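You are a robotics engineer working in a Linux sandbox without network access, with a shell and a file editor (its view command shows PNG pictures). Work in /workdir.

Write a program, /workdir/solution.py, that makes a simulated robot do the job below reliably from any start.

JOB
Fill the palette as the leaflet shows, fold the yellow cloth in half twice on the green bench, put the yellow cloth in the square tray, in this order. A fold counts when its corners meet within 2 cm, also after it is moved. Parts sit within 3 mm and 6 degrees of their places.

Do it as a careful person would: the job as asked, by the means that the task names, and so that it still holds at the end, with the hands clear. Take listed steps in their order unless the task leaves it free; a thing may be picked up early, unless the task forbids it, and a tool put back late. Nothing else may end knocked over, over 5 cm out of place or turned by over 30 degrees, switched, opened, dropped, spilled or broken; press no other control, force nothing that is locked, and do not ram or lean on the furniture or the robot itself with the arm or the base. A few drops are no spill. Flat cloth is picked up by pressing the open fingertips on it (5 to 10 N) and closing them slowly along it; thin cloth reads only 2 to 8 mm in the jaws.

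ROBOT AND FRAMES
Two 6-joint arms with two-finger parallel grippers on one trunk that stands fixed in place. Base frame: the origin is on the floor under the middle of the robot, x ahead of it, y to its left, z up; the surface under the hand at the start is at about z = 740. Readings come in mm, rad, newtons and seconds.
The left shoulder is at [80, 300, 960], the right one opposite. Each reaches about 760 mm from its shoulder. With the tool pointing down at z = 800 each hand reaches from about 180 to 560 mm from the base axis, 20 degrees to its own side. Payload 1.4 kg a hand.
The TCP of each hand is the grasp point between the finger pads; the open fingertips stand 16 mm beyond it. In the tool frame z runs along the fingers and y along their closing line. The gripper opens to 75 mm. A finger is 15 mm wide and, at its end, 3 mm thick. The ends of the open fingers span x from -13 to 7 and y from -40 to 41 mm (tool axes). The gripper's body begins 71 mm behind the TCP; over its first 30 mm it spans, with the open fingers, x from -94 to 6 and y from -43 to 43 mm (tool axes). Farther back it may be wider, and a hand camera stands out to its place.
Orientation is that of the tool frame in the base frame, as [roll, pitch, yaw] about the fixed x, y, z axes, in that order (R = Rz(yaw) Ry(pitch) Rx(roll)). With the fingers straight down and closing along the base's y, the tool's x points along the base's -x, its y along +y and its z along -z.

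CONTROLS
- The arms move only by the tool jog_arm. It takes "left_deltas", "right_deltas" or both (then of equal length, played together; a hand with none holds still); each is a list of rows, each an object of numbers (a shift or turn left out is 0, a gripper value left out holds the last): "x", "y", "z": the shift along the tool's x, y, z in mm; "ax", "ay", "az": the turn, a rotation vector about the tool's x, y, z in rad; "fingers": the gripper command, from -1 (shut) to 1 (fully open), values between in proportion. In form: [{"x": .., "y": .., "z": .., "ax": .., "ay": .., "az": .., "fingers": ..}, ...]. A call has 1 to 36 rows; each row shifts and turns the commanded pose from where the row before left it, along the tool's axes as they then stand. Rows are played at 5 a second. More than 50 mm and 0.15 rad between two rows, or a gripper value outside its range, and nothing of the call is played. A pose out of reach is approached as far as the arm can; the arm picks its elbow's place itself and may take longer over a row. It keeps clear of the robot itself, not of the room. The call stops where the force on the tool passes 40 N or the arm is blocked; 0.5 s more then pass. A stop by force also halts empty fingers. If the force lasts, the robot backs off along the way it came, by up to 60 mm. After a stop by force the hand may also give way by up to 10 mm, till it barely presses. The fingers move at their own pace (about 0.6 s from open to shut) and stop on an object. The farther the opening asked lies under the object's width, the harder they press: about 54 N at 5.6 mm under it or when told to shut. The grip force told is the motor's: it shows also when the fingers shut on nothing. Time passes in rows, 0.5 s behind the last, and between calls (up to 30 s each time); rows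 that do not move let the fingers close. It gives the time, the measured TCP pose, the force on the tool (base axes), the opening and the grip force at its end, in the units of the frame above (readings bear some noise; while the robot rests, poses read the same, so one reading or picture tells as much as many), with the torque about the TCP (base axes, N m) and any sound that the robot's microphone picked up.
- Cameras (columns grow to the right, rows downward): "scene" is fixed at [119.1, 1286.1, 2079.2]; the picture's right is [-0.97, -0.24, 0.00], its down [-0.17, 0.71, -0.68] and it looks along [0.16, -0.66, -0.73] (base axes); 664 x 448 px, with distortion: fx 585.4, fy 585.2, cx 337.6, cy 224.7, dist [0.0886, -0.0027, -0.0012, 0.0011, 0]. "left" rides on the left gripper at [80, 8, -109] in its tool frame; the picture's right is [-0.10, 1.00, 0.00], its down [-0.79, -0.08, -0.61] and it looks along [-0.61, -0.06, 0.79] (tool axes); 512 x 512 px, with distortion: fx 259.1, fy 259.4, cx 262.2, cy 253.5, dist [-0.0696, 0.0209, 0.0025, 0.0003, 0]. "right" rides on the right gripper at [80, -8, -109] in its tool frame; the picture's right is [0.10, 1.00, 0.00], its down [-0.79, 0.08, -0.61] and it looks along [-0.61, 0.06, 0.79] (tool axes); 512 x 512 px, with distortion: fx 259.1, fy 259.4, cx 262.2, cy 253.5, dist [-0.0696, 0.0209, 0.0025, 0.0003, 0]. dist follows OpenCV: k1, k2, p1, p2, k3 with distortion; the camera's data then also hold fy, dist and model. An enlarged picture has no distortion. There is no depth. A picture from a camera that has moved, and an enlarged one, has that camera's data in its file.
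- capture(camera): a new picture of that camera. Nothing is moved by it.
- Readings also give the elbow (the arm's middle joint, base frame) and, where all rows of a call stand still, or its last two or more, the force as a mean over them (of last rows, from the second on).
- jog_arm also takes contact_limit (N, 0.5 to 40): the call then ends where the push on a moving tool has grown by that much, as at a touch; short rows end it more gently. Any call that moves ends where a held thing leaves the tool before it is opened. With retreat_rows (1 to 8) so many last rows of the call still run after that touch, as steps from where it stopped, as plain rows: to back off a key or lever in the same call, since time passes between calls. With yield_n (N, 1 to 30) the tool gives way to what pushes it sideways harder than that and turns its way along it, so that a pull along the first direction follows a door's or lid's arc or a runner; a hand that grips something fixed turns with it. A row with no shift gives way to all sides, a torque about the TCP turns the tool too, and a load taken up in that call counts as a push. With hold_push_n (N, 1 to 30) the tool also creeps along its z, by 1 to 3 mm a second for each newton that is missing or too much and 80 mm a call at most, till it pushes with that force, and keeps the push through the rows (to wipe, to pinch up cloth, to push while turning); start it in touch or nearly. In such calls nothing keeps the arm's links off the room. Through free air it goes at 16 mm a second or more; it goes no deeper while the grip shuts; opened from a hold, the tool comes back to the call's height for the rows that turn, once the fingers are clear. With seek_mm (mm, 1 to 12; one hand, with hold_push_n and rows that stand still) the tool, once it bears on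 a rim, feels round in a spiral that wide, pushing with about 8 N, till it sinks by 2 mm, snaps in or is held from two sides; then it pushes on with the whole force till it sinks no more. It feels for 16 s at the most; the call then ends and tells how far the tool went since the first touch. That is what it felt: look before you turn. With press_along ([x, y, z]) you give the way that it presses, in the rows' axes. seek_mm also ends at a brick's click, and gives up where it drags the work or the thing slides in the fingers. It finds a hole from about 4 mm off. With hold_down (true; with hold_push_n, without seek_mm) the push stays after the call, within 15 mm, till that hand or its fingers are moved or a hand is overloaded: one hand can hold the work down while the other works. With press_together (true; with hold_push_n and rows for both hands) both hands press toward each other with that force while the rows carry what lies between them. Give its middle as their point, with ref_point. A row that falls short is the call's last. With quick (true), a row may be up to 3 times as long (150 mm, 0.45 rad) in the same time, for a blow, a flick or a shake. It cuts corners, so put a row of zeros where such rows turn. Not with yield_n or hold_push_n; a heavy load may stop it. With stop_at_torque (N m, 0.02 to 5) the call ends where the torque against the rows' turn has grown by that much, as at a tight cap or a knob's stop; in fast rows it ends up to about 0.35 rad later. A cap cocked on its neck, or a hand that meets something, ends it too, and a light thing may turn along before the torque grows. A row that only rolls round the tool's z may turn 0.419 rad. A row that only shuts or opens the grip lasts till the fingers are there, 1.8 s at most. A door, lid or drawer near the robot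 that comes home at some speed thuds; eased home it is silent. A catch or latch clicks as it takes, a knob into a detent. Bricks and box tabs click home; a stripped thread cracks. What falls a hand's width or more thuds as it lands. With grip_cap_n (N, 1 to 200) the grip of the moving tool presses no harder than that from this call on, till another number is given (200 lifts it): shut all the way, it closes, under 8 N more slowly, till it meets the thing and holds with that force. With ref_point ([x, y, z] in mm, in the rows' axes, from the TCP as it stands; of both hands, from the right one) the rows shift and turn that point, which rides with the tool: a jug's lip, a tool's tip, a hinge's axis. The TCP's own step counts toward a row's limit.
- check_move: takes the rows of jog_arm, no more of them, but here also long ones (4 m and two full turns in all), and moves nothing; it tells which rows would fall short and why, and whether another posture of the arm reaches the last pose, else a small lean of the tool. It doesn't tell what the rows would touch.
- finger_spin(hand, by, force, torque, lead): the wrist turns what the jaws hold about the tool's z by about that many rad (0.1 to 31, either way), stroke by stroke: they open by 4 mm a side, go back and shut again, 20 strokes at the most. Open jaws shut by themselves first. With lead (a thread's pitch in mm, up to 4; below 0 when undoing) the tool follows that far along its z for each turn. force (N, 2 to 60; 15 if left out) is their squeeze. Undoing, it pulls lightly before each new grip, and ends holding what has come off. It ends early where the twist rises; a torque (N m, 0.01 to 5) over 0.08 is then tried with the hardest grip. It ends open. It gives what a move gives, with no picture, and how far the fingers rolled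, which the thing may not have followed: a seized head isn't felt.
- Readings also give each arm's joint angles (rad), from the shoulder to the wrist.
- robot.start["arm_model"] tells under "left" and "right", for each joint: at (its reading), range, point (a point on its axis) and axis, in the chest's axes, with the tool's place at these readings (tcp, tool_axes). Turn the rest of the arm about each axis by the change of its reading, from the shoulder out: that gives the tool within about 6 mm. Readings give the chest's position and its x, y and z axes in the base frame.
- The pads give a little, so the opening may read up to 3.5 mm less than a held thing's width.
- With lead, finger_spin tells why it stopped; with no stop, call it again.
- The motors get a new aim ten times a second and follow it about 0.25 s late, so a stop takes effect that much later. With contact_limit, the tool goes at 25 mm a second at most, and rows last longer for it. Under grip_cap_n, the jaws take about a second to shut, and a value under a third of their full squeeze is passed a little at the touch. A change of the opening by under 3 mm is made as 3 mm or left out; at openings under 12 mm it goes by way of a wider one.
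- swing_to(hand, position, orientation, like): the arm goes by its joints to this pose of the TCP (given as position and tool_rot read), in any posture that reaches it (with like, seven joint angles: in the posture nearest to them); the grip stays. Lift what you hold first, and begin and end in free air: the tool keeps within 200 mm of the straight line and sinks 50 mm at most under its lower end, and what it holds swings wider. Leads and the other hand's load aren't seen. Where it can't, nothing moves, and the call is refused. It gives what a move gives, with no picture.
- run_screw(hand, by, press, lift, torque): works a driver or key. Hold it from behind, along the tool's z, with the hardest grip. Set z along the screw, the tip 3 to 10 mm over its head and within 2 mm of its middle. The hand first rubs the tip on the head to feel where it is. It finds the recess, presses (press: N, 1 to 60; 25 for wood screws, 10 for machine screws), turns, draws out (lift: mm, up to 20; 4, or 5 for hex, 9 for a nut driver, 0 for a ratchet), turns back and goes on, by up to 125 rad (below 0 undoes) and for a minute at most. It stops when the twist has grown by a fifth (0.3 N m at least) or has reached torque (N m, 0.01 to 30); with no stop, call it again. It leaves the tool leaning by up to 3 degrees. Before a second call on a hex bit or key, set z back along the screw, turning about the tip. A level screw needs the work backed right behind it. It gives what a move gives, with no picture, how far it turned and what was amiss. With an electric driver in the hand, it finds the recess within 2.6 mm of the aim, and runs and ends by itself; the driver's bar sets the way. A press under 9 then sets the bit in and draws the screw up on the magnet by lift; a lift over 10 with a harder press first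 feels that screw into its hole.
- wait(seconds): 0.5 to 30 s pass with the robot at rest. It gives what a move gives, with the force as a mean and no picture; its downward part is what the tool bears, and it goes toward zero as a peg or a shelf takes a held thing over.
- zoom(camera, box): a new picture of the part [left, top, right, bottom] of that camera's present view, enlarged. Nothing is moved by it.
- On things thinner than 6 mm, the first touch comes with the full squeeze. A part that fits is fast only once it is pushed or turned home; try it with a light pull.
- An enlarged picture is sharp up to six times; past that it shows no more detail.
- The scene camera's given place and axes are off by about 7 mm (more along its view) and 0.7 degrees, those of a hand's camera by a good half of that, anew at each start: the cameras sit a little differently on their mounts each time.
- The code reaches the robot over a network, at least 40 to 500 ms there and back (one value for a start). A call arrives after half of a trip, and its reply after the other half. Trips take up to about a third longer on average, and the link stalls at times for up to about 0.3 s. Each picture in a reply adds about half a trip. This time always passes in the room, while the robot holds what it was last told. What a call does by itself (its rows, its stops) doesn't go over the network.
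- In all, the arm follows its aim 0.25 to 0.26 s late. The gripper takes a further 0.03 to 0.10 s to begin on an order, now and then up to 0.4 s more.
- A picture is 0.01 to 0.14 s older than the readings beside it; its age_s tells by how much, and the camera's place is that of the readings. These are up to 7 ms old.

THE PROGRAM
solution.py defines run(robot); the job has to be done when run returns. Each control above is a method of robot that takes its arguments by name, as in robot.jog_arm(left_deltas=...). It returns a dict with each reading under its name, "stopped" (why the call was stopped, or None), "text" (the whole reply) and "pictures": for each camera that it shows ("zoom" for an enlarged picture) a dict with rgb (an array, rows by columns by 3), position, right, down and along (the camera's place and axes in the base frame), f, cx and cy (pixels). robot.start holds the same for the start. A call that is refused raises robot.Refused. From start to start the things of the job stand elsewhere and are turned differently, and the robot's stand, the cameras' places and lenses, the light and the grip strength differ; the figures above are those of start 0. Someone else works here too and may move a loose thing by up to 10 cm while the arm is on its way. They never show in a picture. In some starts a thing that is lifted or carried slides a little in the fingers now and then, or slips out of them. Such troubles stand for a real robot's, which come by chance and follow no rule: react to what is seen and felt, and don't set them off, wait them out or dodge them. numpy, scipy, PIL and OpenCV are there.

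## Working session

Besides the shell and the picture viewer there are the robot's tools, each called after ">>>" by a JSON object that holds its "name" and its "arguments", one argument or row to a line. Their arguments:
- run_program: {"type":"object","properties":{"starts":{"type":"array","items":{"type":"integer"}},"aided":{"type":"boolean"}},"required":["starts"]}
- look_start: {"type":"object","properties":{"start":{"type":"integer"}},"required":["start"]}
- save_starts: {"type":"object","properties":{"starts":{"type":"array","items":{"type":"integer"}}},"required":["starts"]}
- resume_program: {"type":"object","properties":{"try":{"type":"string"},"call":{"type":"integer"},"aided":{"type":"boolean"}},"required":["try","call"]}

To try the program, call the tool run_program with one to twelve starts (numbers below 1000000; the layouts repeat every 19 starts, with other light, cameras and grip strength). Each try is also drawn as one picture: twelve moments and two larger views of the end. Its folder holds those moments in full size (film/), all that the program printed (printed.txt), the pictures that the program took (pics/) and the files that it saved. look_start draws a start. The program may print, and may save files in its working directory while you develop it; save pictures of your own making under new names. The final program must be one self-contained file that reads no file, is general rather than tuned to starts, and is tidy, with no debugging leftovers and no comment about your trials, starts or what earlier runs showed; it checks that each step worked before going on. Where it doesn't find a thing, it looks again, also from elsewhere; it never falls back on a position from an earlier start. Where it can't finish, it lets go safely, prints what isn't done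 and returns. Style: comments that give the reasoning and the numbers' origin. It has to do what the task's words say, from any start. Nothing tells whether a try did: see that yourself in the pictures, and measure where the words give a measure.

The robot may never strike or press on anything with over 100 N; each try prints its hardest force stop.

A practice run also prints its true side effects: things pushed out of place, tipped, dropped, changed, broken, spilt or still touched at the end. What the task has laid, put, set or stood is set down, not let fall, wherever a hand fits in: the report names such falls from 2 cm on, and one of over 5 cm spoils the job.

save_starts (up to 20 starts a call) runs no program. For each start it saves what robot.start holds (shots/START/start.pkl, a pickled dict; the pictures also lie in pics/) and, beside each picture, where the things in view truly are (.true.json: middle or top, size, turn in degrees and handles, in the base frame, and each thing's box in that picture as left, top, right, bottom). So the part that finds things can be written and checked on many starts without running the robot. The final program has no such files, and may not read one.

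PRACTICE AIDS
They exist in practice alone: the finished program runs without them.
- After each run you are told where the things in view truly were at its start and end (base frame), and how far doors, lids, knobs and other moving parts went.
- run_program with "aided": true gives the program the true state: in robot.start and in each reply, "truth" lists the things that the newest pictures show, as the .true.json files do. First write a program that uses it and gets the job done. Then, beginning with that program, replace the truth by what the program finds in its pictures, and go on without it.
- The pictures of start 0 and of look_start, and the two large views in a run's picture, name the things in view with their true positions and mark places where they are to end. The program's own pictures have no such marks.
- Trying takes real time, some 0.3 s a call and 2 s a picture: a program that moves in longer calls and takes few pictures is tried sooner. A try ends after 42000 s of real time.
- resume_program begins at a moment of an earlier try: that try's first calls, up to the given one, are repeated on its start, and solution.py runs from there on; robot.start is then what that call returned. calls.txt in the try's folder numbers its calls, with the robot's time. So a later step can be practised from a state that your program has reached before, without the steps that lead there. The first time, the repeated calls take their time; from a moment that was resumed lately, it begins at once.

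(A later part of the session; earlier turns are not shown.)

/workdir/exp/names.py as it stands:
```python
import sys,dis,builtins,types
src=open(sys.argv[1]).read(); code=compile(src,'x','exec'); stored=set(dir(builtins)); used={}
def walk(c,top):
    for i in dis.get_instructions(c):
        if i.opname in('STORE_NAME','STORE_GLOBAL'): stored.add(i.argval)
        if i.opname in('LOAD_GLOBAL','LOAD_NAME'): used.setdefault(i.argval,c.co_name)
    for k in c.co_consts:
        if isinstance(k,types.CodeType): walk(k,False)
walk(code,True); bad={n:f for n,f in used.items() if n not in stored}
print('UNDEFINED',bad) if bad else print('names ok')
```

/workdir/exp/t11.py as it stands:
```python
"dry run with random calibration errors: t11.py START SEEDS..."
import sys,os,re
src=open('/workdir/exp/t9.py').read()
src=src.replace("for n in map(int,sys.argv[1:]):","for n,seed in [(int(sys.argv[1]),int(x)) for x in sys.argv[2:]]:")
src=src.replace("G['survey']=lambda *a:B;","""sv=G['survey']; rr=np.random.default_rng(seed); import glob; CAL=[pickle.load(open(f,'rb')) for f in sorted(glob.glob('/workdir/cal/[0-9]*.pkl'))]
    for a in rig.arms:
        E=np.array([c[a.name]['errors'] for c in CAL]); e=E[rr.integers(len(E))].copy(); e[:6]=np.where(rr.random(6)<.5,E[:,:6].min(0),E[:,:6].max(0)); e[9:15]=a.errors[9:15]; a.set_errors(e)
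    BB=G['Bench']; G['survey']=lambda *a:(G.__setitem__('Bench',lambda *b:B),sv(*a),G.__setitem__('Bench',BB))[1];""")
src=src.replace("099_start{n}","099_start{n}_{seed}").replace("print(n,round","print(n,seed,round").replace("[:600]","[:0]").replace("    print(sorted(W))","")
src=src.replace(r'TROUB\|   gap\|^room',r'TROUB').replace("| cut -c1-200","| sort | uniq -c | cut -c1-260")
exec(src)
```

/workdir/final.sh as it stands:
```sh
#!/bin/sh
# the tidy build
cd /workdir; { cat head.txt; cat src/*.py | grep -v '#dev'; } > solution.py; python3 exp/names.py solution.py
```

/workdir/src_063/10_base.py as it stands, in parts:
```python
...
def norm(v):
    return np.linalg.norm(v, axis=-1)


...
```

```bash
cd /workdir && python3 - <<'E'
p='exp/t11.py'; s=open(p).read()
s=s.replace('"""sv=G[\'survey\'];','"""import copy\n    for v in B.views: v.arm=copy.copy(v.arm)\n    sv=G[\'survey\'];')
open(p,'w').write(s)
E
run(){ for n in "$@"; do BAD=0,0,0,0,0,0,30,30,30 timeout 130 python3 exp/t11.py $n ${n}1 ${n}2 ${n}3 2>&1 | grep -v "^Spread\|^First\|^Second\|^In the\|^The \|watchdog time"; done; }; (run 21 2 28 38 > /tmp/a.txt) & (run 14 25 44 47 > /tmp/b.txt); wait; cut -c1-250 /tmp/a.txt /tmp/b.txt | sed "s/{'':.*'open'/../"
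```

```text
21 211 901 ..: 23} 
21 212 900 ..: 22} 
21 213 900 ..: 24} 
2 21 902 ..: 9} 
2 22 901 ..: 23} 
2 23 901 ..: 11} 
28 281 904 ..: 29} 
28 282 901 ..: 19} 
28 283 900 ..: 18} 
38 381 900 ..: 20} 
38 382 900 ..: 18} 
38 383 905 ..: 25} 
14 141 901 ..: 11} 
14 142 901 ..: 4} 
14 143 904 ..: 4} 
25 251 901 ..: 21} 
25 252 903 ..: 27} 
25 253 901 ..: 27} 
44 441 901 ..: 23} 
44 442 900 ..: 30} 
44 443 904 ..: 23} 
47 471 902 ..: 20} 
47 472 901 ..: 5} 
47 473 904 ..: 23} 
```

```bash
cd /workdir && ./final.sh && python3 -m py_compile solution.py && grep -c "" solution.py && grep -n "note(\|TAG\|DEV_\|report(\|say(\|trouble(\|open(" solution.py; cp -r src src_065 && cp solution.py final_065.py
```

```text
names ok
2692
1909:STAGGER = 2.5  # the top layer is laid this far to the left, for in the second fold it has the shorter way
2301:        paths = {arm: [self.holding(arm, at_height(middle, hold.floor) + rot_z(along) @ [short + FLAP + hold.opening - BITE, arm.side * half - self.offset() + STAGGER, up], along)
```

>>> {"name": "run_program", "arguments": {
  "starts": [112,113,114,115,116,117,118,119,120,121,122,123]
}}

```text
start 112: the program ran to its end; ended at 1066 s after 829 calls; force stops 0; side effects: none; picture: runs/065_start112/film.png
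truly, at the start (base frame, mm): china palette middle [309.0, 359.0, 748.0], turned -91.0 degrees; yellow paint pan middle [580.0, 375.0, 749.0], turned -27.0 degrees; orange paint pan middle [412.0, 269.0, 758.0], turned -54.0 degrees; red paint pan middle [497.0, 315.0, 758.0], turned 63.0 degrees; purple paint pan middle [452.0, 475.0, 758.0], turned -3.0 degrees; blue paint pan middle [514.0, 245.0, 754.0], turned -35.0 degrees; green paint pan middle [430.0, 411.0, 758.0], turned 0.0 degrees; brown paint pan middle [518.0, 493.0, 758.0], turned 167.0 degrees; black paint pan middle [412.0, 319.0, 758.0], turned -81.0 degrees; yellow cloth middle [447.0, 95.0, 759.0], its own corners [[380.0, 107.0, 741.0], [446.0, 21.0, 741.0], [498.0, 16.0, 741.0], [501.0, 206.0, 755.0]], 24% lying open; green bench top [600.0, 300.0, 740.0], turned -90.0 degrees; square tray top [351.0, -249.0, 745.0], turned -79.0 degrees; pan board middle [465.0, 380.0, 744.0], turned -90.0 degrees; square tray middle [351.0, -249.0, 755.0], turned -79.0 degrees
truly, at the end (base frame, mm): china palette middle [309.0, 359.0, 748.0], turned -91.0 degrees; yellow paint pan middle [343.0, 436.0, 757.0], turned 89.0 degrees; orange paint pan middle [342.0, 401.0, 757.0], turned -92.0 degrees; red paint pan middle [341.0, 368.0, 757.0], turned -91.0 degrees; purple paint pan middle [341.0, 333.0, 757.0], turned -91.0 degrees; blue paint pan middle [279.0, 436.0, 757.0], turned 89.0 degrees; green paint pan middle [278.0, 403.0, 757.0], turned 89.0 degrees; brown paint pan middle [278.0, 369.0, 757.0], turned -91.0 degrees; black paint pan middle [277.0, 335.0, 757.0], turned -91.0 degrees; yellow cloth middle [368.0, -256.0, 750.0], its own corners [[274.0, -204.0, 748.0], [281.0, -200.0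, 752.0], [278.0, -207.0, 752.0], [272.0, -206.0, 746.0]], 26% lying open; square tray top [361.0, -246.0, 745.0], turned -79.0 degrees; pan board middle [465.0, 380.0, 744.0], turned -90.0 degrees; palette leaflet middle [754.0, 392.0, 873.0], turned -83.0 degrees
The orange pan sits in its well.
The yellow pan sits in its well.
Looking again: a pan isn't where it was.
The purple pan sits in its well.
The red pan sits in its well.
The green pan sits in its well.
The blue pan sits in its well.
The black pan sits in its well.
The brown pan sits in its well.
Spreading the cloth, which covers 24% of its size.
Spreading the cloth, which covers 62% of its size.
Spreading the cloth, which covers 76% of its size.
Spreading the cloth, which covers 95% of its size.
First fold, left: the corners are 10 mm apart.
First fold, right: the corners are 13 mm apart.
Second fold: the corners are 10 mm apart.
In the tray: the corners are 7 mm apart.
The job is done.

start 113: the program ran to its end; ended at 4503 s after 3077 calls; force stops 0; side effects: none; picture: runs/065_start113/film.png
truly, at the start (base frame, mm): china palette middle [355.0, 256.0, 748.0], turned -82.0 degrees; yellow paint pan middle [624.0, 324.0, 749.0], turned -107.0 degrees; orange paint pan middle [480.0, 235.0, 758.0], turned -90.0 degrees; red paint pan middle [550.0, 298.0, 758.0], turned 0.0 degrees; purple paint pan middle [471.0, 434.0, 758.0], turned 26.0 degrees; blue paint pan middle [580.0, 169.0, 749.0], turned -150.0 degrees; green paint pan middle [498.0, 151.0, 749.0], turned -76.0 degrees; brown paint pan middle [536.0, 407.0, 758.0], turned 83.0 degrees; black paint pan middle [480.0, 298.0, 758.0], turned -90.0 degrees; yellow cloth middle [439.0, 12.0, 759.0], its own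 corners [[371.0, 11.0, 741.0], [442.0, -72.0, 741.0], [504.0, -55.0, 741.0], [457.0, 156.0, 754.0]], 28% lying open; green bench top [650.0, 250.0, 740.0], turned -90.0 degrees; square tray top [397.0, -210.0, 745.0], turned -78.0 degrees; square tray middle [397.0, -210.0, 755.0], turned -78.0 degrees; pan board middle [515.0, 330.0, 744.0], turned -90.0 degrees
truly, at the end (base frame, mm): china palette middle [379.0, 251.0, 748.0], turned -83.0 degrees; yellow paint pan middle [401.0, 331.0, 757.0], turned -83.0 degrees; orange paint pan middle [405.0, 298.0, 757.0], turned 97.0 degrees; red paint pan middle [409.0, 264.0, 757.0], turned 97.0 degrees; purple paint pan middle [414.0, 231.0, 757.0], turned -83.0 degrees; blue paint pan middle [338.0, 323.0, 757.0], turned 97.0 degrees; green paint pan middle [343.0, 290.0, 757.0], turned 97.0 degrees; brown paint pan middle [347.0, 256.0, 757.0], turned -83.0 degrees; black paint pan middle [351.0, 223.0, 757.0], turned 97.0 degrees; yellow cloth middle [402.0, -223.0, 751.0], its own corners [[339.0, -166.0, 747.0], [351.0, -166.0, 751.0], [326.0, -153.0, 759.0], [315.0, -175.0, 757.0]], 26% lying open; green bench top [650.0, 250.0, 740.0], turned -90.0 degrees; square tray top [402.0, -207.0, 745.0], turned -79.0 degrees; pan board middle [515.0, 330.0, 744.0], turned -90.0 degrees
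e red pan sits in its well.
The green pan sits in its well.
The blue pan sits in its well.
The black pan sits in its well.
The brown pan sits in its well.
Spreading the cloth, which covers 25% of its size.
Spreading the cloth, which covers 42% of its size.
Spreading the cloth, which covers 38% of its size.
Spreading the cloth, which covers 60% of its size.
Spreading the cloth, which covers 68% of its size.
Spreading the cloth, which covers 76% of its size.
First fold, left: the corners are 39 mm apart.
The fold is made anew.
Spreading the cloth, which covers 48% of its size.
Spreading the cloth, which covers 37% of its size.
Spreading the cloth, which covers 78% of its size.
Spreading the cloth, which covers 103% of its size.
Spreading the cloth, which covers 104% of its size.
First fold, left: the corners are 1 mm apart.
First fold, right: the corners are 9 mm apart.
Second fold: the corners are 27 mm apart.
The cloth is opened up again.
Spreading the cloth, which covers 102% of its size.
First fold, left: the corners are 12 mm apart.
First fold, right: the corners are 7 mm apart.
Second fold: the corners are 14 mm apart.
In the tray: the corners are 24 mm apart.
The cloth is opened up again.
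Spreading the cloth, which covers 90% of its size.
First fold, left: the corners are 17 mm apart.
First fold, right: the corners are 11 mm apart.
Second fold: the corners are 12 mm apart.
In the tray: the corners are 20 mm apart.
The cloth is opened up again.
Looking again: the hand can't get at the cloth.
Spreading the cloth, which covers 29% of its size.
Spreading the cloth, which covers 45% of its size.
Spreading the cloth, which covers 62% of its size.
Spreading the cloth, which covers 67% of its size.
Spreading the cloth, which covers 74% of its size.
Spreading the cloth, which covers 85% of its size.
Spreading the cloth, which covers 101% of its size.
First fold, left: the corners are 30 mm apart.
The fold is made anew.
Spreading the cloth, which covers 49% of its size.
Spreading the cloth, which covers 48% of its size.
Spreading the cloth, which covers 70% of its size.
Spreading the cloth, which covers 69% of its size.
Spreading the cloth, which covers 70% of its size.
Spreading the cloth, which covers 70% of its size.
Spreading the cloth, which covers 98% of its size.
First fold, left: the corners are 19 mm apart.
First fold, right: the corners are 21 mm apart.
Second fold: the corners are 3 mm apart.
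In the tray: the corners are 0 mm apart.
The job is done.

start 114: the program ran to its end; ended at 1079 s after 721 calls; force stops 0; side effects: none; picture: runs/065_start114/film.png
truly, at the start (base frame, mm): china palette middle [254.0, 324.0, 748.0], turned -87.0 degrees; yellow paint pan middle [501.0, 333.0, 749.0], turned 176.0 degrees; orange paint pan middle [309.0, 170.0, 749.0], turned 100.0 degrees; red paint pan middle [450.0, 298.0, 758.0], turned 0.0 degrees; purple paint pan middle [443.0, 368.0, 758.0], turned 105.0 degrees; blue paint pan middle [463.0, 200.0, 755.0], turned -171.0 degrees; green paint pan middle [395.0, 299.0, 758.0], turned 86.0 degrees; brown paint pan middle [467.0, 443.0, 758.0], turned 19.0 degrees; black paint pan middle [366.0, 158.0, 749.0], turned -22.0 degrees; yellow cloth middle [393.0, 13.0, 759.0], its own corners [[321.0, 6.0, 741.0], [405.0, -57.0, 741.0], [456.0, -59.0, 741.0], [457.0, 156.0, 741.0]], 27% lying open; green bench top [550.0, 250.0, 740.0], turned -90.0 degrees; square tray top [305.0, -291.0, 745.0], turned -82.0 degrees; pan board middle [415.0, 330.0, 744.0], turned -90.0 degrees; square tray middle [305.0, -291.0, 755.0], turned -82.0 degrees; palette leaflet middle [728.0, 270.0, 873.0], turned -108.0 degrees
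truly, at the end (base frame, mm): china palette middle [261.0, 327.0, 748.0], turned -86.0 degrees; yellow paint pan middle [288.0, 405.0, 757.0], turned 94.0 degrees; orange paint pan middle [289.0, 371.0, 757.0], turned 94.0 degrees; red paint pan middle [291.0, 337.0, 757.0], turned -86.0 degrees; purple paint pan middle [294.0, 304.0, 757.0], turned 94.0 degrees; blue paint pan middle [224.0, 401.0, 757.0], turned 94.0 degrees; green paint pan middle [225.0, 367.0, 757.0], turned 94.0 degrees; brown paint pan middle [228.0, 333.0, 757.0], turned -86.0 degrees; black paint pan middle [230.0, 299.0, 757.0], turned -86.0 degrees; yellow cloth middle [305.0, -293.0, 749.0], its own corners [[215.0, -238.0, 750.0], [212.0, -235.0, 752.0], [213.0, -250.0, 753.0], [216.0, -235.0, 748.0]], 26% lying open; pan board middle [415.0, 330.0, 744.0], turned -90.0 degrees
The orange pan sits in its well.
The yellow pan sits in its well.
The purple pan sits in its well.
The red pan sits in its well.
The green pan sits in its well.
The blue pan sits in its well.
The black pan sits in its well.
The brown pan sits in its well.
Spreading the cloth, which covers 29% of its size.
Spreading the cloth, which covers 101% of its size.
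First fold, left: the corners are 5 mm apart.
First fold, right: the corners are 8 mm apart.
Second fold: the corners are 8 mm apart.
In the tray: the corners are 12 mm apart.
The job is done.

start 115: the program ran to its end; ended at 1371 s after 771 calls; force stops 0; side effects: none; picture: runs/065_start115/film.png
truly, at the start (base frame, mm): china palette middle [305.0, 370.0, 748.0], turned -90.0 degrees; yellow paint pan middle [484.0, 322.0, 758.0], turned -170.0 degrees; orange paint pan middle [430.0, 285.0, 758.0], turned -90.0 degrees; red paint pan middle [592.0, 405.0, 749.0], turned -10.0 degrees; purple paint pan middle [430.0, 474.0, 758.0], turned -90.0 degrees; blue paint pan middle [493.0, 197.0, 749.0], turned -100.0 degrees; green paint pan middle [419.0, 408.0, 758.0], turned -27.0 degrees; brown paint pan middle [500.0, 474.0, 758.0], turned -90.0 degrees; black paint pan middle [384.0, 206.0, 749.0], turned 108.0 degrees; yellow cloth middle [409.0, 96.0, 759.0], its own corners [[344.0, 115.0, 741.0], [392.0, 9.0, 741.0], [441.0, 2.0, 741.0], [482.0, 211.0, 775.0]], 27% lying open; green bench top [600.0, 300.0, 740.0], turned -90.0 degrees; square tray top [333.0, -149.0, 745.0], turned -85.0 degrees; pan board middle [465.0, 380.0, 744.0], turned -90.0 degrees; square tray middle [333.0, -149.0, 755.0], turned -85.0 degrees
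truly, at the end (base frame, mm): china palette middle [305.0, 370.0, 748.0], turned -90.0 degrees; yellow paint pan middle [337.0, 446.0, 757.0], turned -90.0 degrees; orange paint pan middle [338.0, 413.0, 757.0], turned 90.0 degrees; red paint pan middle [337.0, 379.0, 757.0], turned 90.0 degrees; purple paint pan middle [337.0, 345.0, 757.0], turned 90.0 degrees; blue paint pan middle [273.0, 447.0, 757.0], turned -90.0 degrees; green paint pan middle [274.0, 413.0, 757.0], turned 90.0 degrees; brown paint pan middle [273.0, 379.0, 757.0], turned 90.0 degrees; black paint pan middle [273.0, 345.0, 757.0], turned -90.0 degrees; yellow cloth middle [344.0, -168.0, 749.0], its own corners [[269.0, -90.0, 747.0], [273.0, -91.0, 749.0], [273.0, -96.0, 756.0], [268.0, -91.0, 746.0]], 26% lying open; pan board middle [465.0, 380.0, 744.0], turned -90.0 degrees
The orange pan sits in its well.
The yellow pan sits in its well.
The purple pan sits in its well.
The red pan sits in its well.
The green pan sits in its well.
The blue pan sits in its well.
The black pan sits in its well.
The brown pan sits in its well.
Spreading the cloth, which covers 34% of its size.
Spreading the cloth, which covers 101% of its size.
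First fold, left: the corners are 6 mm apart.
First fold, right: the corners are 14 mm apart.
Second fold: the corners are 12 mm apart.
In the tray: the corners are 10 mm apart.
The job is done.

start 116: the program ran to its end; ended at 1034 s after 737 calls; force stops 0; side effects: none; picture: runs/065_start116/film.png
truly, at the start (base frame, mm): china palette middle [308.0, 375.0, 748.0], turned -95.0 degrees; yellow paint pan middle [577.0, 383.0, 749.0], turned 132.0 degrees; orange paint pan middle [397.0, 215.0, 749.0], turned -163.0 degrees; red paint pan middle [500.0, 348.0, 758.0], turned 0.0 degrees; purple paint pan middle [479.0, 419.0, 758.0], turned -91.0 degrees; blue paint pan middle [472.0, 226.0, 749.0], turned -121.0 degrees; green paint pan middle [441.0, 356.0, 758.0], turned 65.0 degrees; brown paint pan middle [548.0, 498.0, 754.0], turned 169.0 degrees; black paint pan middle [314.0, 205.0, 749.0], turned 27.0 degrees; yellow cloth middle [431.0, 45.0, 760.0], its own corners [[369.0, 46.0, 741.0], [443.0, -25.0, 741.0], [477.0, -25.0, 741.0], [461.0, 190.0, 741.0]], 28% lying open; green bench top [600.0, 300.0, 740.0], turned -90.0 degrees; square tray top [325.0, -214.0, 745.0], turned -85.0 degrees; pan board middle [465.0, 380.0, 744.0], turned -90.0 degrees; square tray middle [325.0, -214.0, 755.0], turned -85.0 degrees
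truly, at the end (base frame, mm): china palette middle [308.0, 375.0, 748.0], turned -95.0 degrees; yellow paint pan middle [347.0, 449.0, 757.0], turned -95.0 degrees; orange paint pan middle [344.0, 415.0, 757.0], turned -95.0 degrees; red paint pan middle [340.0, 381.0, 757.0], turned 85.0 degrees; purple paint pan middle [337.0, 347.0, 757.0], turned 85.0 degrees; blue paint pan middle [283.0, 455.0, 757.0], turned -95.0 degrees; green paint pan middle [279.0, 422.0, 757.0], turned 85.0 degrees; brown paint pan middle [276.0, 388.0, 757.0], turned 85.0 degrees; black paint pan middle [273.0, 353.0, 757.0], turned -96.0 degrees; yellow cloth middle [344.0, -224.0, 749.0], its own corners [[265.0, -170.0, 747.0], [259.0, -148.0, 755.0], [257.0, -151.0, 756.0], [263.0, -172.0, 746.0]], 28% lying open; green bench top [600.0, 300.0, 740.0], turned -90.0 degrees; square tray top [333.0, -211.0, 745.0], turned -87.0 degrees; pan board middle [465.0, 380.0, 744.0], turned -90.0 degrees
The orange pan sits in its well.
The yellow pan sits in its well.
The purple pan sits in its well.
The red pan sits in its well.
The green pan sits in its well.
The blue pan sits in its well.
The black pan sits in its well.
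The brown pan sits in its well.
Spreading the cloth, which covers 29% of its size.
Spreading the cloth, which covers 46% of its size.
Spreading the cloth, which covers 100% of its size.
First fold, left: the corners are 7 mm apart.
First fold, right: the corners are 1 mm apart.
Second fold: the corners are 6 mm apart.
In the tray: the corners are 3 mm apart.
The job is done.

start 117: the program ran to its end; ended at 1704 s after 1234 calls; force stops 0; side effects: none; picture: runs/065_start117/film.png
truly, at the start (base frame, mm): china palette middle [309.0, 356.0, 748.0], turned -91.0 degrees; yellow paint pan middle [500.0, 411.0, 758.0], turned -90.0 degrees; orange paint pan middle [378.0, 204.0, 749.0], turned 113.0 degrees; red paint pan middle [500.0, 348.0, 758.0], turned 0.0 degrees; purple paint pan middle [437.0, 459.0, 758.0], turned -100.0 degrees; blue paint pan middle [539.0, 290.0, 757.0], turned 59.0 degrees; green paint pan middle [430.0, 411.0, 758.0], turned 0.0 degrees; brown paint pan middle [524.0, 525.0, 753.0], turned -38.0 degrees; black paint pan middle [412.0, 355.0, 758.0], turned -69.0 degrees; yellow cloth middle [451.0, 120.0, 758.0], its own corners [[390.0, 145.0, 741.0], [445.0, 54.0, 741.0], [492.0, 32.0, 741.0], [565.0, 212.0, 741.0]], 25% lying open; green bench top [600.0, 300.0, 740.0], turned -90.0 degrees; square tray top [329.0, -214.0, 745.0], turned -93.0 degrees; pan board middle [465.0, 380.0, 744.0], turned -90.0 degrees; square tray middle [329.0, -214.0, 755.0], turned -93.0 degrees; palette leaflet middle [746.0, 364.0, 873.0], turned -96.0 degrees
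truly, at the end (base frame, mm): china palette middle [309.0, 356.0, 748.0], turned -91.0 degrees; yellow paint pan middle [342.0, 432.0, 757.0], turned -92.0 degrees; orange paint pan middle [342.0, 398.0, 757.0], turned 89.0 degrees; red paint pan middle [341.0, 364.0, 757.0], turned -91.0 degrees; purple paint pan middle [341.0, 330.0, 757.0], turned 89.0 degrees; blue paint pan middle [278.0, 433.0, 757.0], turned 89.0 degrees; green paint pan middle [277.0, 399.0, 757.0], turned 89.0 degrees; brown paint pan middle [277.0, 365.0, 757.0], turned -91.0 degrees; black paint pan middle [277.0, 332.0, 757.0], turned -91.0 degrees; yellow cloth middle [340.0, -228.0, 750.0], its own corners [[278.0, -148.0, 746.0], [266.0, -154.0, 747.0], [295.0, -151.0, 749.0], [279.0, -146.0, 747.0]], 26% lying open; square tray top [339.0, -214.0, 745.0], turned -93.0 degrees; pan board middle [465.0, 380.0, 744.0], turned -90.0 degrees; palette leaflet middle [746.0, 364.0, 873.0], turned -96.0 degrees
The orange pan sits in its well.
The yellow pan sits in its well.
The purple pan sits in its well.
The red pan sits in its well.
The green pan sits in its well.
The blue pan sits in its well.
The black pan sits in its well.
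The brown pan sits in its well.
Spreading the cloth, which covers 26% of its size.
Spreading the cloth, which covers 62% of its size.
Spreading the cloth, which covers 64% of its size.
Spreading the cloth, which covers 102% of its size.
First fold, left: the corners are 15 mm apart.
First fold, right: the corners are 11 mm apart.
Second fold: the corners are 24 mm apart.
The cloth is opened up again.
Spreading the cloth, which covers 42% of its size.
Spreading the cloth, which covers 38% of its size.
Spreading the cloth, which covers 92% of its size.
First fold, left: the corners are 8 mm apart.
First fold, right: the corners are 12 mm apart.
Second fold: the corners are 6 mm apart.
In the tray: the corners are 16 mm apart.
The job is done.

start 118: the program ran to its end; ended at 5057 s after 3293 calls; force stops 1, the hardest at 44 N; side effects: none; picture: runs/065_start118/film.png
truly, at the start (base frame, mm): china palette middle [256.0, 243.0, 748.0], turned -97.0 degrees; yellow paint pan middle [438.0, 207.0, 758.0], turned -149.0 degrees; orange paint pan middle [380.0, 185.0, 758.0], turned -90.0 degrees; red paint pan middle [449.0, 107.0, 749.0], turned -100.0 degrees; purple paint pan middle [349.0, 408.0, 756.0], turned 135.0 degrees; blue paint pan middle [530.0, 308.0, 749.0], turned -5.0 degrees; green paint pan middle [380.0, 311.0, 758.0], turned 0.0 degrees; brown paint pan middle [406.0, 375.0, 758.0], turned 38.0 degrees; black paint pan middle [384.0, 113.0, 749.0], turned -75.0 degrees; yellow cloth middle [333.0, -68.0, 763.0], its own corners [[260.0, -47.0, 741.0], [304.0, -156.0, 741.0], [362.0, -157.0, 741.0], [400.0, 37.0, 742.0]], 24% lying open; green bench top [550.0, 200.0, 740.0], turned -90.0 degrees; square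 tray top [307.0, -304.0, 745.0], turned -88.0 degrees; pan board middle [415.0, 280.0, 744.0], turned -90.0 degrees; square tray middle [307.0, -304.0, 755.0], turned -88.0 degrees
truly, at the end (base frame, mm): china palette middle [281.0, 239.0, 748.0], turned -99.0 degrees; yellow paint pan middle [324.0, 310.0, 757.0], turned 81.0 degrees; orange paint pan middle [319.0, 276.0, 757.0], turned -99.0 degrees; red paint pan middle [314.0, 243.0, 757.0], turned 82.0 degrees; purple paint pan middle [310.0, 209.0, 757.0], turned 82.0 degrees; blue paint pan middle [262.0, 319.0, 757.0], turned -99.0 degrees; green paint pan middle [257.0, 286.0, 757.0], turned -99.0 degrees; brown paint pan middle [252.0, 253.0, 757.0], turned 81.0 degrees; black paint pan middle [247.0, 219.0, 757.0], turned 81.0 degrees; yellow cloth middle [372.0, 61.0, 749.0], its own corners [[341.0, -77.0, 746.0], [319.0, -75.0, 760.0], [299.0, 129.0, 745.0], [318.0, 131.0, 766.0]], 39% lying open; green bench top [550.0, 200.0, 740.0], turned -90.0 degrees; square tray top [312.0, -304.0, 745.0], turned -89.0 degrees; pan board middle [453.0, 287.0, 744.0], turned -80.0 degrees; palette leaflet middle [733.0, 218.0, 873.0], turned -76.0 degrees
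% of its size.
Spreading the cloth, which covers 71% of its size.
Spreading the cloth, which covers 86% of its size.
Spreading the cloth, which covers 63% of its size.
Spreading the cloth, which covers 73% of its size.
Spreading the cloth, which covers 69% of its size.
Spreading the cloth, which covers 103% of its size.
First fold, left: the corners are 31 mm apart.
The fold is made anew.
Spreading the cloth, which covers 104% of its size.
First fold, left: the corners are 38 mm apart.
The fold is made anew.
First fold, left: the corners are 44 mm apart.
The fold is made anew.
Spreading the cloth, which covers 37% of its size.
Spreading the cloth, which covers 42% of its size.
Spreading the cloth, which covers 39% of its size.
Spreading the cloth, which covers 42% of its size.
Spreading the cloth, which covers 42% of its size.
Spreading the cloth, which covers 46% of its size.
Spreading the cloth, which covers 69% of its size.
Spreading the cloth, which covers 64% of its size.
Spreading the cloth, which covers 28% of its size.
Spreading the cloth, which covers 41% of its size.
Looking again: the cloth isn't where it was.
Spreading the cloth, which covers 42% of its size.
Spreading the cloth, which covers 63% of its size.
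Spreading the cloth, which covers 58% of its size.
Spreading the cloth, which covers 49% of its size.
Spreading the cloth, which covers 40% of its size.
Spreading the cloth, which covers 62% of its size.
Spreading the cloth, which covers 28% of its size.
Spreading the cloth, which covers 59% of its size.
Spreading the cloth, which covers 61% of its size.
Spreading the cloth, which covers 56% of its size.
Spreading the cloth, which covers 66% of its size.
Spreading the cloth, which covers 31% of its size.
Looking again: the cloth isn't where it was.
Spreading the cloth, which covers 29% of its size.
Spreading the cloth, which covers 55% of its size.
Spreading the cloth, which covers 26% of its size.
Spreading the cloth, which covers 34% of its size.
Spreading the cloth, which covers 36% of its size.
Spreading the cloth, which covers 82% of its size.
Spreading the cloth, which covers 63% of its size.
The fold is made anew.
Spreading the cloth, which covers 101% of its size.
Spreading the cloth, which covers 101% of its size.
Spreading the cloth, which covers 88% of its size.
Spreading the cloth, which covers 99% of its size.
Stopped: the cloth doesn't come to lie folded in the tray.
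Not done: fold the cloth twice, put the cloth in the tray.

start 119: the program ran to its end; ended at 1027 s after 739 calls; force stops 0; side effects: none; picture: runs/065_start119/film.png
truly, at the start (base frame, mm): china palette middle [253.0, 338.0, 748.0], turned -92.0 degrees; yellow paint pan middle [462.0, 268.0, 758.0], turned -134.0 degrees; orange paint pan middle [346.0, 264.0, 758.0], turned -5.0 degrees; red paint pan middle [519.0, 400.0, 749.0], turned -32.0 degrees; purple paint pan middle [366.0, 477.0, 758.0], turned -63.0 degrees; blue paint pan middle [434.0, 193.0, 749.0], turned 163.0 degrees; green paint pan middle [380.0, 411.0, 758.0], turned 0.0 degrees; brown paint pan middle [422.0, 510.0, 755.0], turned 173.0 degrees; black paint pan middle [356.0, 349.0, 758.0], turned -28.0 degrees; yellow cloth middle [343.0, 103.0, 761.0], its own corners [[262.0, 130.0, 741.0], [328.0, 41.0, 741.0], [386.0, 19.0, 741.0], [416.0, 233.0, 741.0]], 26% lying open; green bench top [550.0, 300.0, 740.0], turned -90.0 degrees; square tray top [299.0, -238.0, 745.0], turned -75.0 degrees; pan board middle [415.0, 380.0, 744.0], turned -90.0 degrees; square tray middle [299.0, -238.0, 755.0], turned -75.0 degrees
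truly, at the end (base frame, mm): china palette middle [253.0, 338.0, 748.0], turned -92.0 degrees; yellow paint pan middle [287.0, 414.0, 757.0], turned -92.0 degrees; orange paint pan middle [287.0, 380.0, 757.0], turned -92.0 degrees; red paint pan middle [285.0, 345.0, 757.0], turned 88.0 degrees; purple paint pan middle [284.0, 311.0, 757.0], turned 88.0 degrees; blue paint pan middle [223.0, 415.0, 757.0], turned -92.0 degrees; green paint pan middle [222.0, 382.0, 757.0], turned -92.0 degrees; brown paint pan middle [221.0, 348.0, 757.0], turned 88.0 degrees; black paint pan middle [220.0, 314.0, 757.0], turned -92.0 degrees; yellow cloth middle [303.0, -266.0, 751.0], its own corners [[210.0, -216.0, 750.0], [213.0, -224.0, 751.0], [211.0, -217.0, 755.0], [212.0, -216.0, 748.0]], 24% lying open; green bench top [550.0, 300.0, 740.0], turned -90.0 degrees; square tray top [308.0, -235.0, 745.0], turned -76.0 degrees; pan board middle [415.0, 380.0, 744.0], turned -90.0 degrees; palette leaflet middle [706.0, 423.0, 873.0], turned -79.0 degrees
The orange pan sits in its well.
The yellow pan sits in its well.
The purple pan sits in its well.
The red pan sits in its well.
The green pan sits in its well.
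The blue pan sits in its well.
The black pan sits in its well.
The brown pan sits in its well.
Spreading the cloth, which covers 39% of its size.
Spreading the cloth, which covers 102% of its size.
First fold, left: the corners are 5 mm apart.
First fold, right: the corners are 14 mm apart.
Second fold: the corners are 9 mm apart.
In the tray: the corners are 3 mm apart.
The job is done.

start 120: the program ran to its end; ended at 1957 s after 1279 calls; force stops 0; side effects: none; picture: runs/065_start120/film.png
truly, at the start (base frame, mm): china palette middle [308.0, 319.0, 748.0], turned -83.0 degrees; yellow paint pan middle [583.0, 380.0, 749.0], turned 164.0 degrees; orange paint pan middle [419.0, 216.0, 749.0], turned -5.0 degrees; red paint pan middle [509.0, 373.0, 758.0], turned 118.0 degrees; purple paint pan middle [517.0, 426.0, 758.0], turned -71.0 degrees; blue paint pan middle [560.0, 216.0, 749.0], turned -49.0 degrees; green paint pan middle [430.0, 411.0, 758.0], turned 0.0 degrees; brown paint pan middle [503.0, 499.0, 758.0], turned 125.0 degrees; black paint pan middle [433.0, 314.0, 758.0], turned 170.0 degrees; yellow cloth middle [404.0, 81.0, 760.0], its own corners [[336.0, 107.0, 741.0], [390.0, 15.0, 741.0], [444.0, -7.0, 741.0], [530.0, 174.0, 741.0]], 25% lying open; green bench top [600.0, 300.0, 740.0], turned -90.0 degrees; square tray top [339.0, -134.0, 745.0], turned -94.0 degrees; square tray middle [339.0, -134.0, 755.0], turned -94.0 degrees; pan board middle [465.0, 380.0, 744.0], turned -90.0 degrees
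truly, at the end (base frame, mm): china palette middle [319.0, 323.0, 748.0], turned -83.0 degrees; yellow paint pan middle [341.0, 403.0, 757.0], turned -83.0 degrees; orange paint pan middle [345.0, 369.0, 757.0], turned -83.0 degrees; red paint pan middle [349.0, 336.0, 757.0], turned -83.0 degrees; purple paint pan middle [353.0, 302.0, 757.0], turned 97.0 degrees; blue paint pan middle [278.0, 395.0, 757.0], turned 97.0 degrees; green paint pan middle [282.0, 361.0, 757.0], turned -83.0 degrees; brown paint pan middle [286.0, 328.0, 757.0], turned -83.0 degrees; black paint pan middle [290.0, 295.0, 757.0], turned 97.0 degrees; yellow cloth middle [338.0, -150.0, 750.0], its own corners [[260.0, -95.0, 746.0], [260.0, -100.0, 749.0], [261.0, -59.0, 746.0], [256.0, -74.0, 748.0]], 28% lying open; green bench top [600.0, 300.0, 740.0], turned -90.0 degrees; square tray top [336.0, -138.0, 745.0], turned -93.0 degrees; pan board middle [465.0, 380.0, 744.0], turned -90.0 degrees; palette leaflet middle [791.0, 375.0, 873.0], turned -98.0 degrees
The orange pan sits in its well.
The yellow pan sits in its well.
Looking again: a pan doesn't go into its well.
The purple pan sits in its well.
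The red pan sits in its well.
The green pan sits in its well.
The blue pan sits in its well.
The black pan sits in its well.
The brown pan sits in its well.
Spreading the cloth, which covers 27% of its size.
Spreading the cloth, which covers 94% of its size.
First fold, left: the corners are 2 mm apart.
First fold, right: the corners are 4 mm apart.
Second fold: the corners are 13 mm apart.
In the tray: the corners are 19 mm apart.
The cloth is opened up again.
Spreading the cloth, which covers 35% of its size.
Spreading the cloth, which covers 67% of its size.
Spreading the cloth, which covers 88% of its size.
First fold, left: the corners are 5 mm apart.
First fold, right: the corners are 8 mm apart.
Second fold: the corners are 12 mm apart.
In the tray: the corners are 16 mm apart.
The job is done.

start 121: the program ran to its end; ended at 1175 s after 897 calls; force stops 0; side effects: none; picture: runs/065_start121/film.png
truly, at the start (base frame, mm): china palette middle [255.0, 320.0, 748.0], turned -90.0 degrees; yellow paint pan middle [425.0, 325.0, 758.0], turned -51.0 degrees; orange paint pan middle [317.0, 171.0, 749.0], turned -30.0 degrees; red paint pan middle [441.0, 168.0, 749.0], turned -30.0 degrees; purple paint pan middle [347.0, 429.0, 758.0], turned 177.0 degrees; blue paint pan middle [531.0, 336.0, 749.0], turned 86.0 degrees; green paint pan middle [367.0, 355.0, 758.0], turned 16.0 degrees; brown paint pan middle [484.0, 436.0, 758.0], turned -150.0 degrees; black paint pan middle [384.0, 149.0, 749.0], turned -83.0 degrees; yellow cloth middle [395.0, 17.0, 760.0], its own corners [[338.0, 48.0, 741.0], [375.0, -58.0, 741.0], [427.0, -63.0, 742.0], [515.0, 122.0, 741.0]], 28% lying open; green bench top [550.0, 250.0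, 740.0], turned -90.0 degrees; square tray top [301.0, -227.0, 745.0], turned -81.0 degrees; square tray middle [301.0, -227.0, 755.0], turned -81.0 degrees; pan board middle [413.0, 334.0, 744.0], turned -91.0 degrees
truly, at the end (base frame, mm): china palette middle [265.0, 324.0, 748.0], turned -90.0 degrees; yellow paint pan middle [296.0, 400.0, 757.0], turned -90.0 degrees; orange paint pan middle [296.0, 367.0, 757.0], turned -89.0 degrees; red paint pan middle [297.0, 333.0, 757.0], turned -90.0 degrees; purple paint pan middle [297.0, 299.0, 757.0], turned 90.0 degrees; blue paint pan middle [233.0, 400.0, 757.0], turned -90.0 degrees; green paint pan middle [233.0, 366.0, 757.0], turned -90.0 degrees; brown paint pan middle [233.0, 332.0, 757.0], turned 90.0 degrees; black paint pan middle [234.0, 299.0, 757.0], turned -90.0 degrees; yellow cloth middle [308.0, -247.0, 750.0], its own corners [[226.0, -180.0, 752.0], [229.0, -193.0, 755.0], [231.0, -175.0, 755.0], [225.0, -185.0, 752.0]], 26% lying open; square tray top [302.0, -226.0, 745.0], turned -81.0 degrees; pan board middle [413.0, 334.0, 744.0], turned -91.0 degrees; palette leaflet middle [720.0, 333.0, 873.0], turned -94.0 degrees
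The orange pan sits in its well.
The yellow pan sits in its well.
The purple pan sits in its well.
The red pan sits in its well.
The green pan sits in its well.
The blue pan sits in its well.
The black pan sits in its well.
The brown pan sits in its well.
Spreading the cloth, which covers 29% of its size.
Spreading the cloth, which covers 89% of its size.
Spreading the cloth, which covers 87% of its size.
Spreading the cloth, which covers 78% of its size.
Spreading the cloth, which covers 100% of its size.
First fold, left: the corners are 1 mm apart.
First fold, right: the corners are 11 mm apart.
Second fold: the corners are 16 mm apart.
In the tray: the corners are 8 mm apart.
The job is done.

start 122: the program ran to its end; ended at 1419 s after 1094 calls; force stops 0; side effects: none; picture: runs/065_start122/film.png
truly, at the start (base frame, mm): china palette middle [255.0, 270.0, 748.0], turned -90.0 degrees; yellow paint pan middle [446.0, 102.0, 749.0], turned 180.0 degrees; orange paint pan middle [346.0, 114.0, 749.0], turned -44.0 degrees; red paint pan middle [503.0, 118.0, 749.0], turned 56.0 degrees; purple paint pan middle [445.0, 316.0, 758.0], turned -69.0 degrees; blue paint pan middle [558.0, 241.0, 749.0], turned -107.0 degrees; green paint pan middle [380.0, 311.0, 758.0], turned 0.0 degrees; brown paint pan middle [427.0, 408.0, 756.0], turned 155.0 degrees; black paint pan middle [371.0, 184.0, 758.0], turned -48.0 degrees; yellow cloth middle [355.0, -61.0, 761.0], its own corners [[290.0, -44.0, 741.0], [344.0, -129.0, 741.0], [399.0, -145.0, 741.0], [397.0, 47.0, 770.0]], 23% lying open; green bench top [550.0, 200.0, 740.0], turned -90.0 degrees; square tray top [298.0, -308.0, 745.0], turned -89.0 degrees; pan board middle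 [415.0, 280.0, 744.0], turned -90.0 degrees; square tray middle [298.0, -308.0, 755.0], turned -89.0 degrees; palette leaflet middle [731.0, 235.0, 873.0], turned -99.0 degrees
truly, at the end (base frame, mm): china palette middle [281.0, 266.0, 748.0], turned -90.0 degrees; yellow paint pan middle [313.0, 342.0, 757.0], turned 90.0 degrees; orange paint pan middle [313.0, 308.0, 757.0], turned -90.0 degrees; red paint pan middle [312.0, 275.0, 757.0], turned -90.0 degrees; purple paint pan middle [313.0, 241.0, 757.0], turned -90.0 degrees; blue paint pan middle [250.0, 342.0, 757.0], turned 90.0 degrees; green paint pan middle [250.0, 309.0, 757.0], turned -90.0 degrees; brown paint pan middle [249.0, 275.0, 757.0], turned 89.0 degrees; black paint pan middle [249.0, 241.0, 757.0], turned -90.0 degrees; yellow cloth middle [303.0, -320.0, 750.0], its own corners [[229.0, -251.0, 754.0], [228.0, -251.0, 756.0], [230.0, -236.0, 748.0], [226.0, -252.0, 748.0]], 26% lying open; green bench top [550.0, 200.0, 740.0], turned -90.0 degrees; pan board middle [431.0, 285.0, 744.0], turned -80.0 degrees; palette leaflet middle [731.0, 235.0, 873.0], turned -99.0 degrees
The orange pan sits in its well.
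The yellow pan sits in its well.
The purple pan sits in its well.
The red pan sits in its well.
The green pan sits in its well.
The blue pan sits in its well.
The black pan sits in its well.
The brown pan sits in its well.
Spreading the cloth, which covers 23% of its size.
Spreading the cloth, which covers 82% of its size.
Spreading the cloth, which covers 102% of its size.
First fold, left: the corners are 34 mm apart.
The fold is made anew.
Spreading the cloth, which covers 37% of its size.
Looking again: the jaws don't catch the cloth.
Spreading the cloth, which covers 38% of its size.
Spreading the cloth, which covers 88% of its size.
Spreading the cloth, which covers 104% of its size.
First fold, left: the corners are 2 mm apart.
First fold, right: the corners are 6 mm apart.
Second fold: the corners are 6 mm apart.
In the tray: the corners are 17 mm apart.
The job is done.

start 123: the program ran to its end; ended at 2665 s after 1978 calls; force stops 0; side effects: none; picture: runs/065_start123/film.png
truly, at the start (base frame, mm): china palette middle [354.0, 339.0, 748.0], turned -90.0 degrees; yellow paint pan middle [645.0, 393.0, 749.0], turned -19.0 degrees; orange paint pan middle [433.0, 200.0, 749.0], turned -57.0 degrees; red paint pan middle [541.0, 381.0, 758.0], turned -19.0 degrees; purple paint pan middle [480.0, 474.0, 758.0], turned -90.0 degrees; blue paint pan middle [550.0, 285.0, 758.0], turned -90.0 degrees; green paint pan middle [502.0, 204.0, 749.0], turned -137.0 degrees; brown paint pan middle [569.0, 480.0, 758.0], turned -53.0 degrees; black paint pan middle [480.0, 348.0, 758.0], turned -90.0 degrees; yellow cloth middle [432.0, 95.0, 759.0], its own corners [[364.0, 108.0, 741.0], [425.0, 18.0, 741.0], [474.0, 13.0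, 741.0], [548.0, 186.0, 743.0]], 24% lying open; green bench top [650.0, 300.0, 740.0], turned -90.0 degrees; square tray top [395.0, -236.0, 745.0], turned -99.0 degrees; square tray middle [395.0, -236.0, 755.0], turned -99.0 degrees; pan board middle [515.0, 380.0, 744.0], turned -90.0 degrees
truly, at the end (base frame, mm): china palette middle [354.0, 339.0, 748.0], turned -90.0 degrees; yellow paint pan middle [386.0, 416.0, 757.0], turned -91.0 degrees; orange paint pan middle [386.0, 382.0, 757.0], turned -90.0 degrees; red paint pan middle [387.0, 348.0, 757.0], turned 89.0 degrees; purple paint pan middle [386.0, 314.0, 757.0], turned 89.0 degrees; blue paint pan middle [323.0, 416.0, 757.0], turned 90.0 degrees; green paint pan middle [322.0, 382.0, 757.0], turned 90.0 degrees; brown paint pan middle [322.0, 348.0, 757.0], turned 90.0 degrees; black paint pan middle [322.0, 314.0, 757.0], turned 89.0 degrees; yellow cloth middle [404.0, -252.0, 750.0], its own corners [[336.0, -165.0, 746.0], [332.0, -180.0, 747.0], [332.0, -183.0, 746.0], [331.0, -179.0, 749.0]], 26% lying open; green bench top [650.0, 300.0, 740.0], turned -90.0 degrees; square tray top [395.0, -232.0, 745.0], turned -98.0 degrees; pan board middle [515.0, 380.0, 744.0], turned -90.0 degrees
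The orange pan sits in its well.
The yellow pan sits in its well.
The purple pan sits in its well.
The red pan sits in its well.
The green pan sits in its well.
Looking again: a pan doesn't go into its well.
Looking again: a pan doesn't go into its well.
The blue pan sits in its well.
The black pan sits in its well.
Looking again: a pan doesn't go into its well.
The brown pan sits in its well.
Spreading the cloth, which covers 26% of its size.
Spreading the cloth, which covers 104% of its size.
First fold, left: the corners are 1 mm apart.
First fold, right: the corners are 8 mm apart.
Second fold: the corners are 3 mm apart.
In the tray: the corners are 22 mm apart.
The cloth is opened up again.
Spreading the cloth, which covers 92% of its size.
First fold, left: the corners are 10 mm apart.
First fold, right: the corners are 19 mm apart.
Second fold: the corners are 44 mm apart.
The cloth is opened up again.
Spreading the cloth, which covers 45% of its size.
Spreading the cloth, which covers 53% of its size.
Spreading the cloth, which covers 104% of its size.
First fold, left: the corners are 6 mm apart.
First fold, right: the corners are 9 mm apart.
Second fold: the corners are 24 mm apart.
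The cloth is opened up again.
Spreading the cloth, which covers 97% of its size.
First fold, left: the corners are 29 mm apart.
The fold is made anew.
First fold, left: the corners are 1 mm apart.
First fold, right: the corners are 13 mm apart.
Second fold: the corners are 12 mm apart.
In the tray: the corners are 13 mm apart.
The job is done.
```

```bash
cd /workdir && cat exp/g5.py | head -40; cat exp/g6.py | head -40; ls runs/065_start116/pics | tail -32 | tr '\n' ' '; ls runs/065_start116; python3 - <<'E'
import numpy as np
C={112:[[274,-204,748],[281,-200,752],[278,-207,752],[272,-206,746]],113:[[339,-166,747],[351,-166,751],[326,-153,759],[315,-175,757]],114:[[215,-238,750],[212,-235,752],[213,-250,753],[216,-235,748]],115:[[269,-90,747],[273,-91,749],[273,-96,756],[268,-91,746]],116:[[265,-170,747],[259,-148,755],[257,-151,756],[263,-172,746]],117:[[278,-148,746],[266,-154,747],[295,-151,749],[279,-146,747]],119:[[210,-216,750],[213,-224,751],[211,-217,755],[212,-216,748]],120:[[260,-95,746],[260,-100,749],[261,-59,746],[256,-74,748]],121:[[226,-180,752],[229,-193,755],[231,-175,755],[225,-185,752]],122:[[229,-251,754],[228,-251,756],[230,-236,748],[226,-252,748]],123:[[336,-165,746],[332,-180,747],[332,-183,746],[331,-179,749]]}
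for n,c in C.items():
    c=np.array(c,float); print(n,np.linalg.norm(c[:,None]-c,axis=2).max().round(1))
E
```

```text
"top views of each see_cloth of an unaided run: g5.py RUN size cols START:from-to ..."
import sys,cv2; sys.path.insert(0,'/workdir/exp'); from g1 import *
def looks(run,n):
    P=[j for j in checks(run,n) if j['position'][2]>1080 and j['span']>400 and j['k']>100]; out=[]; i=0
    while i<len(P)-3:
        if P[i+1]['k']-P[i]['k']<=2 and P[i+3]['k']-P[i]['k']<12: out.append(P[i:i+4]); i+=4
        else: i+=1
    return out
def mosaic(js,size,c=(440,40),half=240):
    v,u=np.mgrid[:size,:size]*(2*half/size); P=np.dstack([c[0]+half-v,c[1]+half-u,np.full(u.shape,741.)]); acc=np.zeros((size,size,3)); W=np.zeros((size,size))+1e-20
    for j in js:
        im=cv2.imread(j['png']); R=np.array([j['right'],j['down'],j['along']]); p=np.array(j['position']); q=(P-p)@R.T
        x,y=(q[...,0]/q[...,2]*j['f']+j['cx']).astype('f4'),(q[...,1]/q[...,2]*j['f']+j['cy']).astype('f4')
        w=cv2.remap(im,x,y,cv2.INTER_AREA); k=((x>1)&(x<510)&(y>1)&(y<510)&(q[...,1]/q[...,2]>-0.05+0*x)|(x>1)&(x<510)&(y>1)&(y<510)&(w.max(2)>75))*np.exp(-np.linalg.norm(P[...,:2]-p[:2],axis=2)/15)*1e10
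        acc+=w*k[...,None]; W+=k
    g=(acc/W[...,None]).astype('f4'); return np.clip(g+1.0*(g-cv2.GaussianBlur(g,(0,0),3)),0,255).astype('u1')
if __name__=='__main__':
    run,size,cols=sys.argv[1],int(sys.argv[2]),int(sys.argv[3]); T=[]
    for a in sys.argv[4:]:
        n,r=a.split(':'); lo,hi=map(int,r.split('-')); L=looks(run,n); print(n,len(L))
        for i,js in list(enumerate(L))[lo:hi]:
            w=mosaic(js,size); cv2.putText(w,f"{n} #{i} {js[0]['k']}",(3,14),0,.45,(0,0,255),1); T.append(w)
    T+=[T[0]*0]*(-len(T)%cols); cv2.imwrite('/workdir/v/a.png',np.vstack([np.hstack(T[i:i+cols]) for i in range(0,len(T),cols)]))
"fold-1 check pictures: g6.py RUN size cols lo hi side START ..."
import sys,cv2; sys.path.insert(0,'/workdir/exp'); from g4 import *
run,size,cols,lo,hi=sys.argv[1],*map(int,sys.argv[2:6]); T=[]
for n in sys.argv[6:]:
    for kind,g,(a,b) in seq(run,n):
        if kind[0]!='F' or not lo<=int(g or 99)<=hi: continue
        im=cv2.imread(b['png'])[110:512,55:457].astype('f4'); im=np.clip(im+1.2*(im-cv2.GaussianBlur(im,(0,0),3)),0,255).astype('u1')
        im=cv2.resize(im,(size,size),interpolation=cv2.INTER_AREA); cv2.putText(im,f"{n}/{b['k']} {kind[-1]}{g}",(3,14),0,.5,(0,0,255),2); T.append(im)
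T+=[T[0]*0]*(-len(T)%cols); cv2.imwrite('/workdir/v/a.png',np.vstack([np.hstack(T[i:i+cols]) for i in range(0,len(T),cols)]))
742_zoom.json 742_zoom.png 746_zoom.json 746_zoom.png 760_left.json 760_left.png 761_right.json 761_right.png 764_left.json 764_left.png 765_right.json 765_right.png 769_left.json 769_left.png 770_right.json 770_right.png 776_left.json 776_left.png 780_left.json 780_left.png 781_zoom.json 781_zoom.png 782_zoom.json 782_zoom.png 783_zoom.json 783_zoom.png 784_zoom.json 784_zoom.png 785_zoom.json 785_zoom.png 786_zoom.json 786_zoom.png calls.txt
film
film.png
pics
printed.txt
solution.py
112 12.4
113 37.6
114 16.1
115 12.2
116 25.9
117 29.2
119 8.6
120 41.1
121 18.1
122 17.1
123 18.4
```

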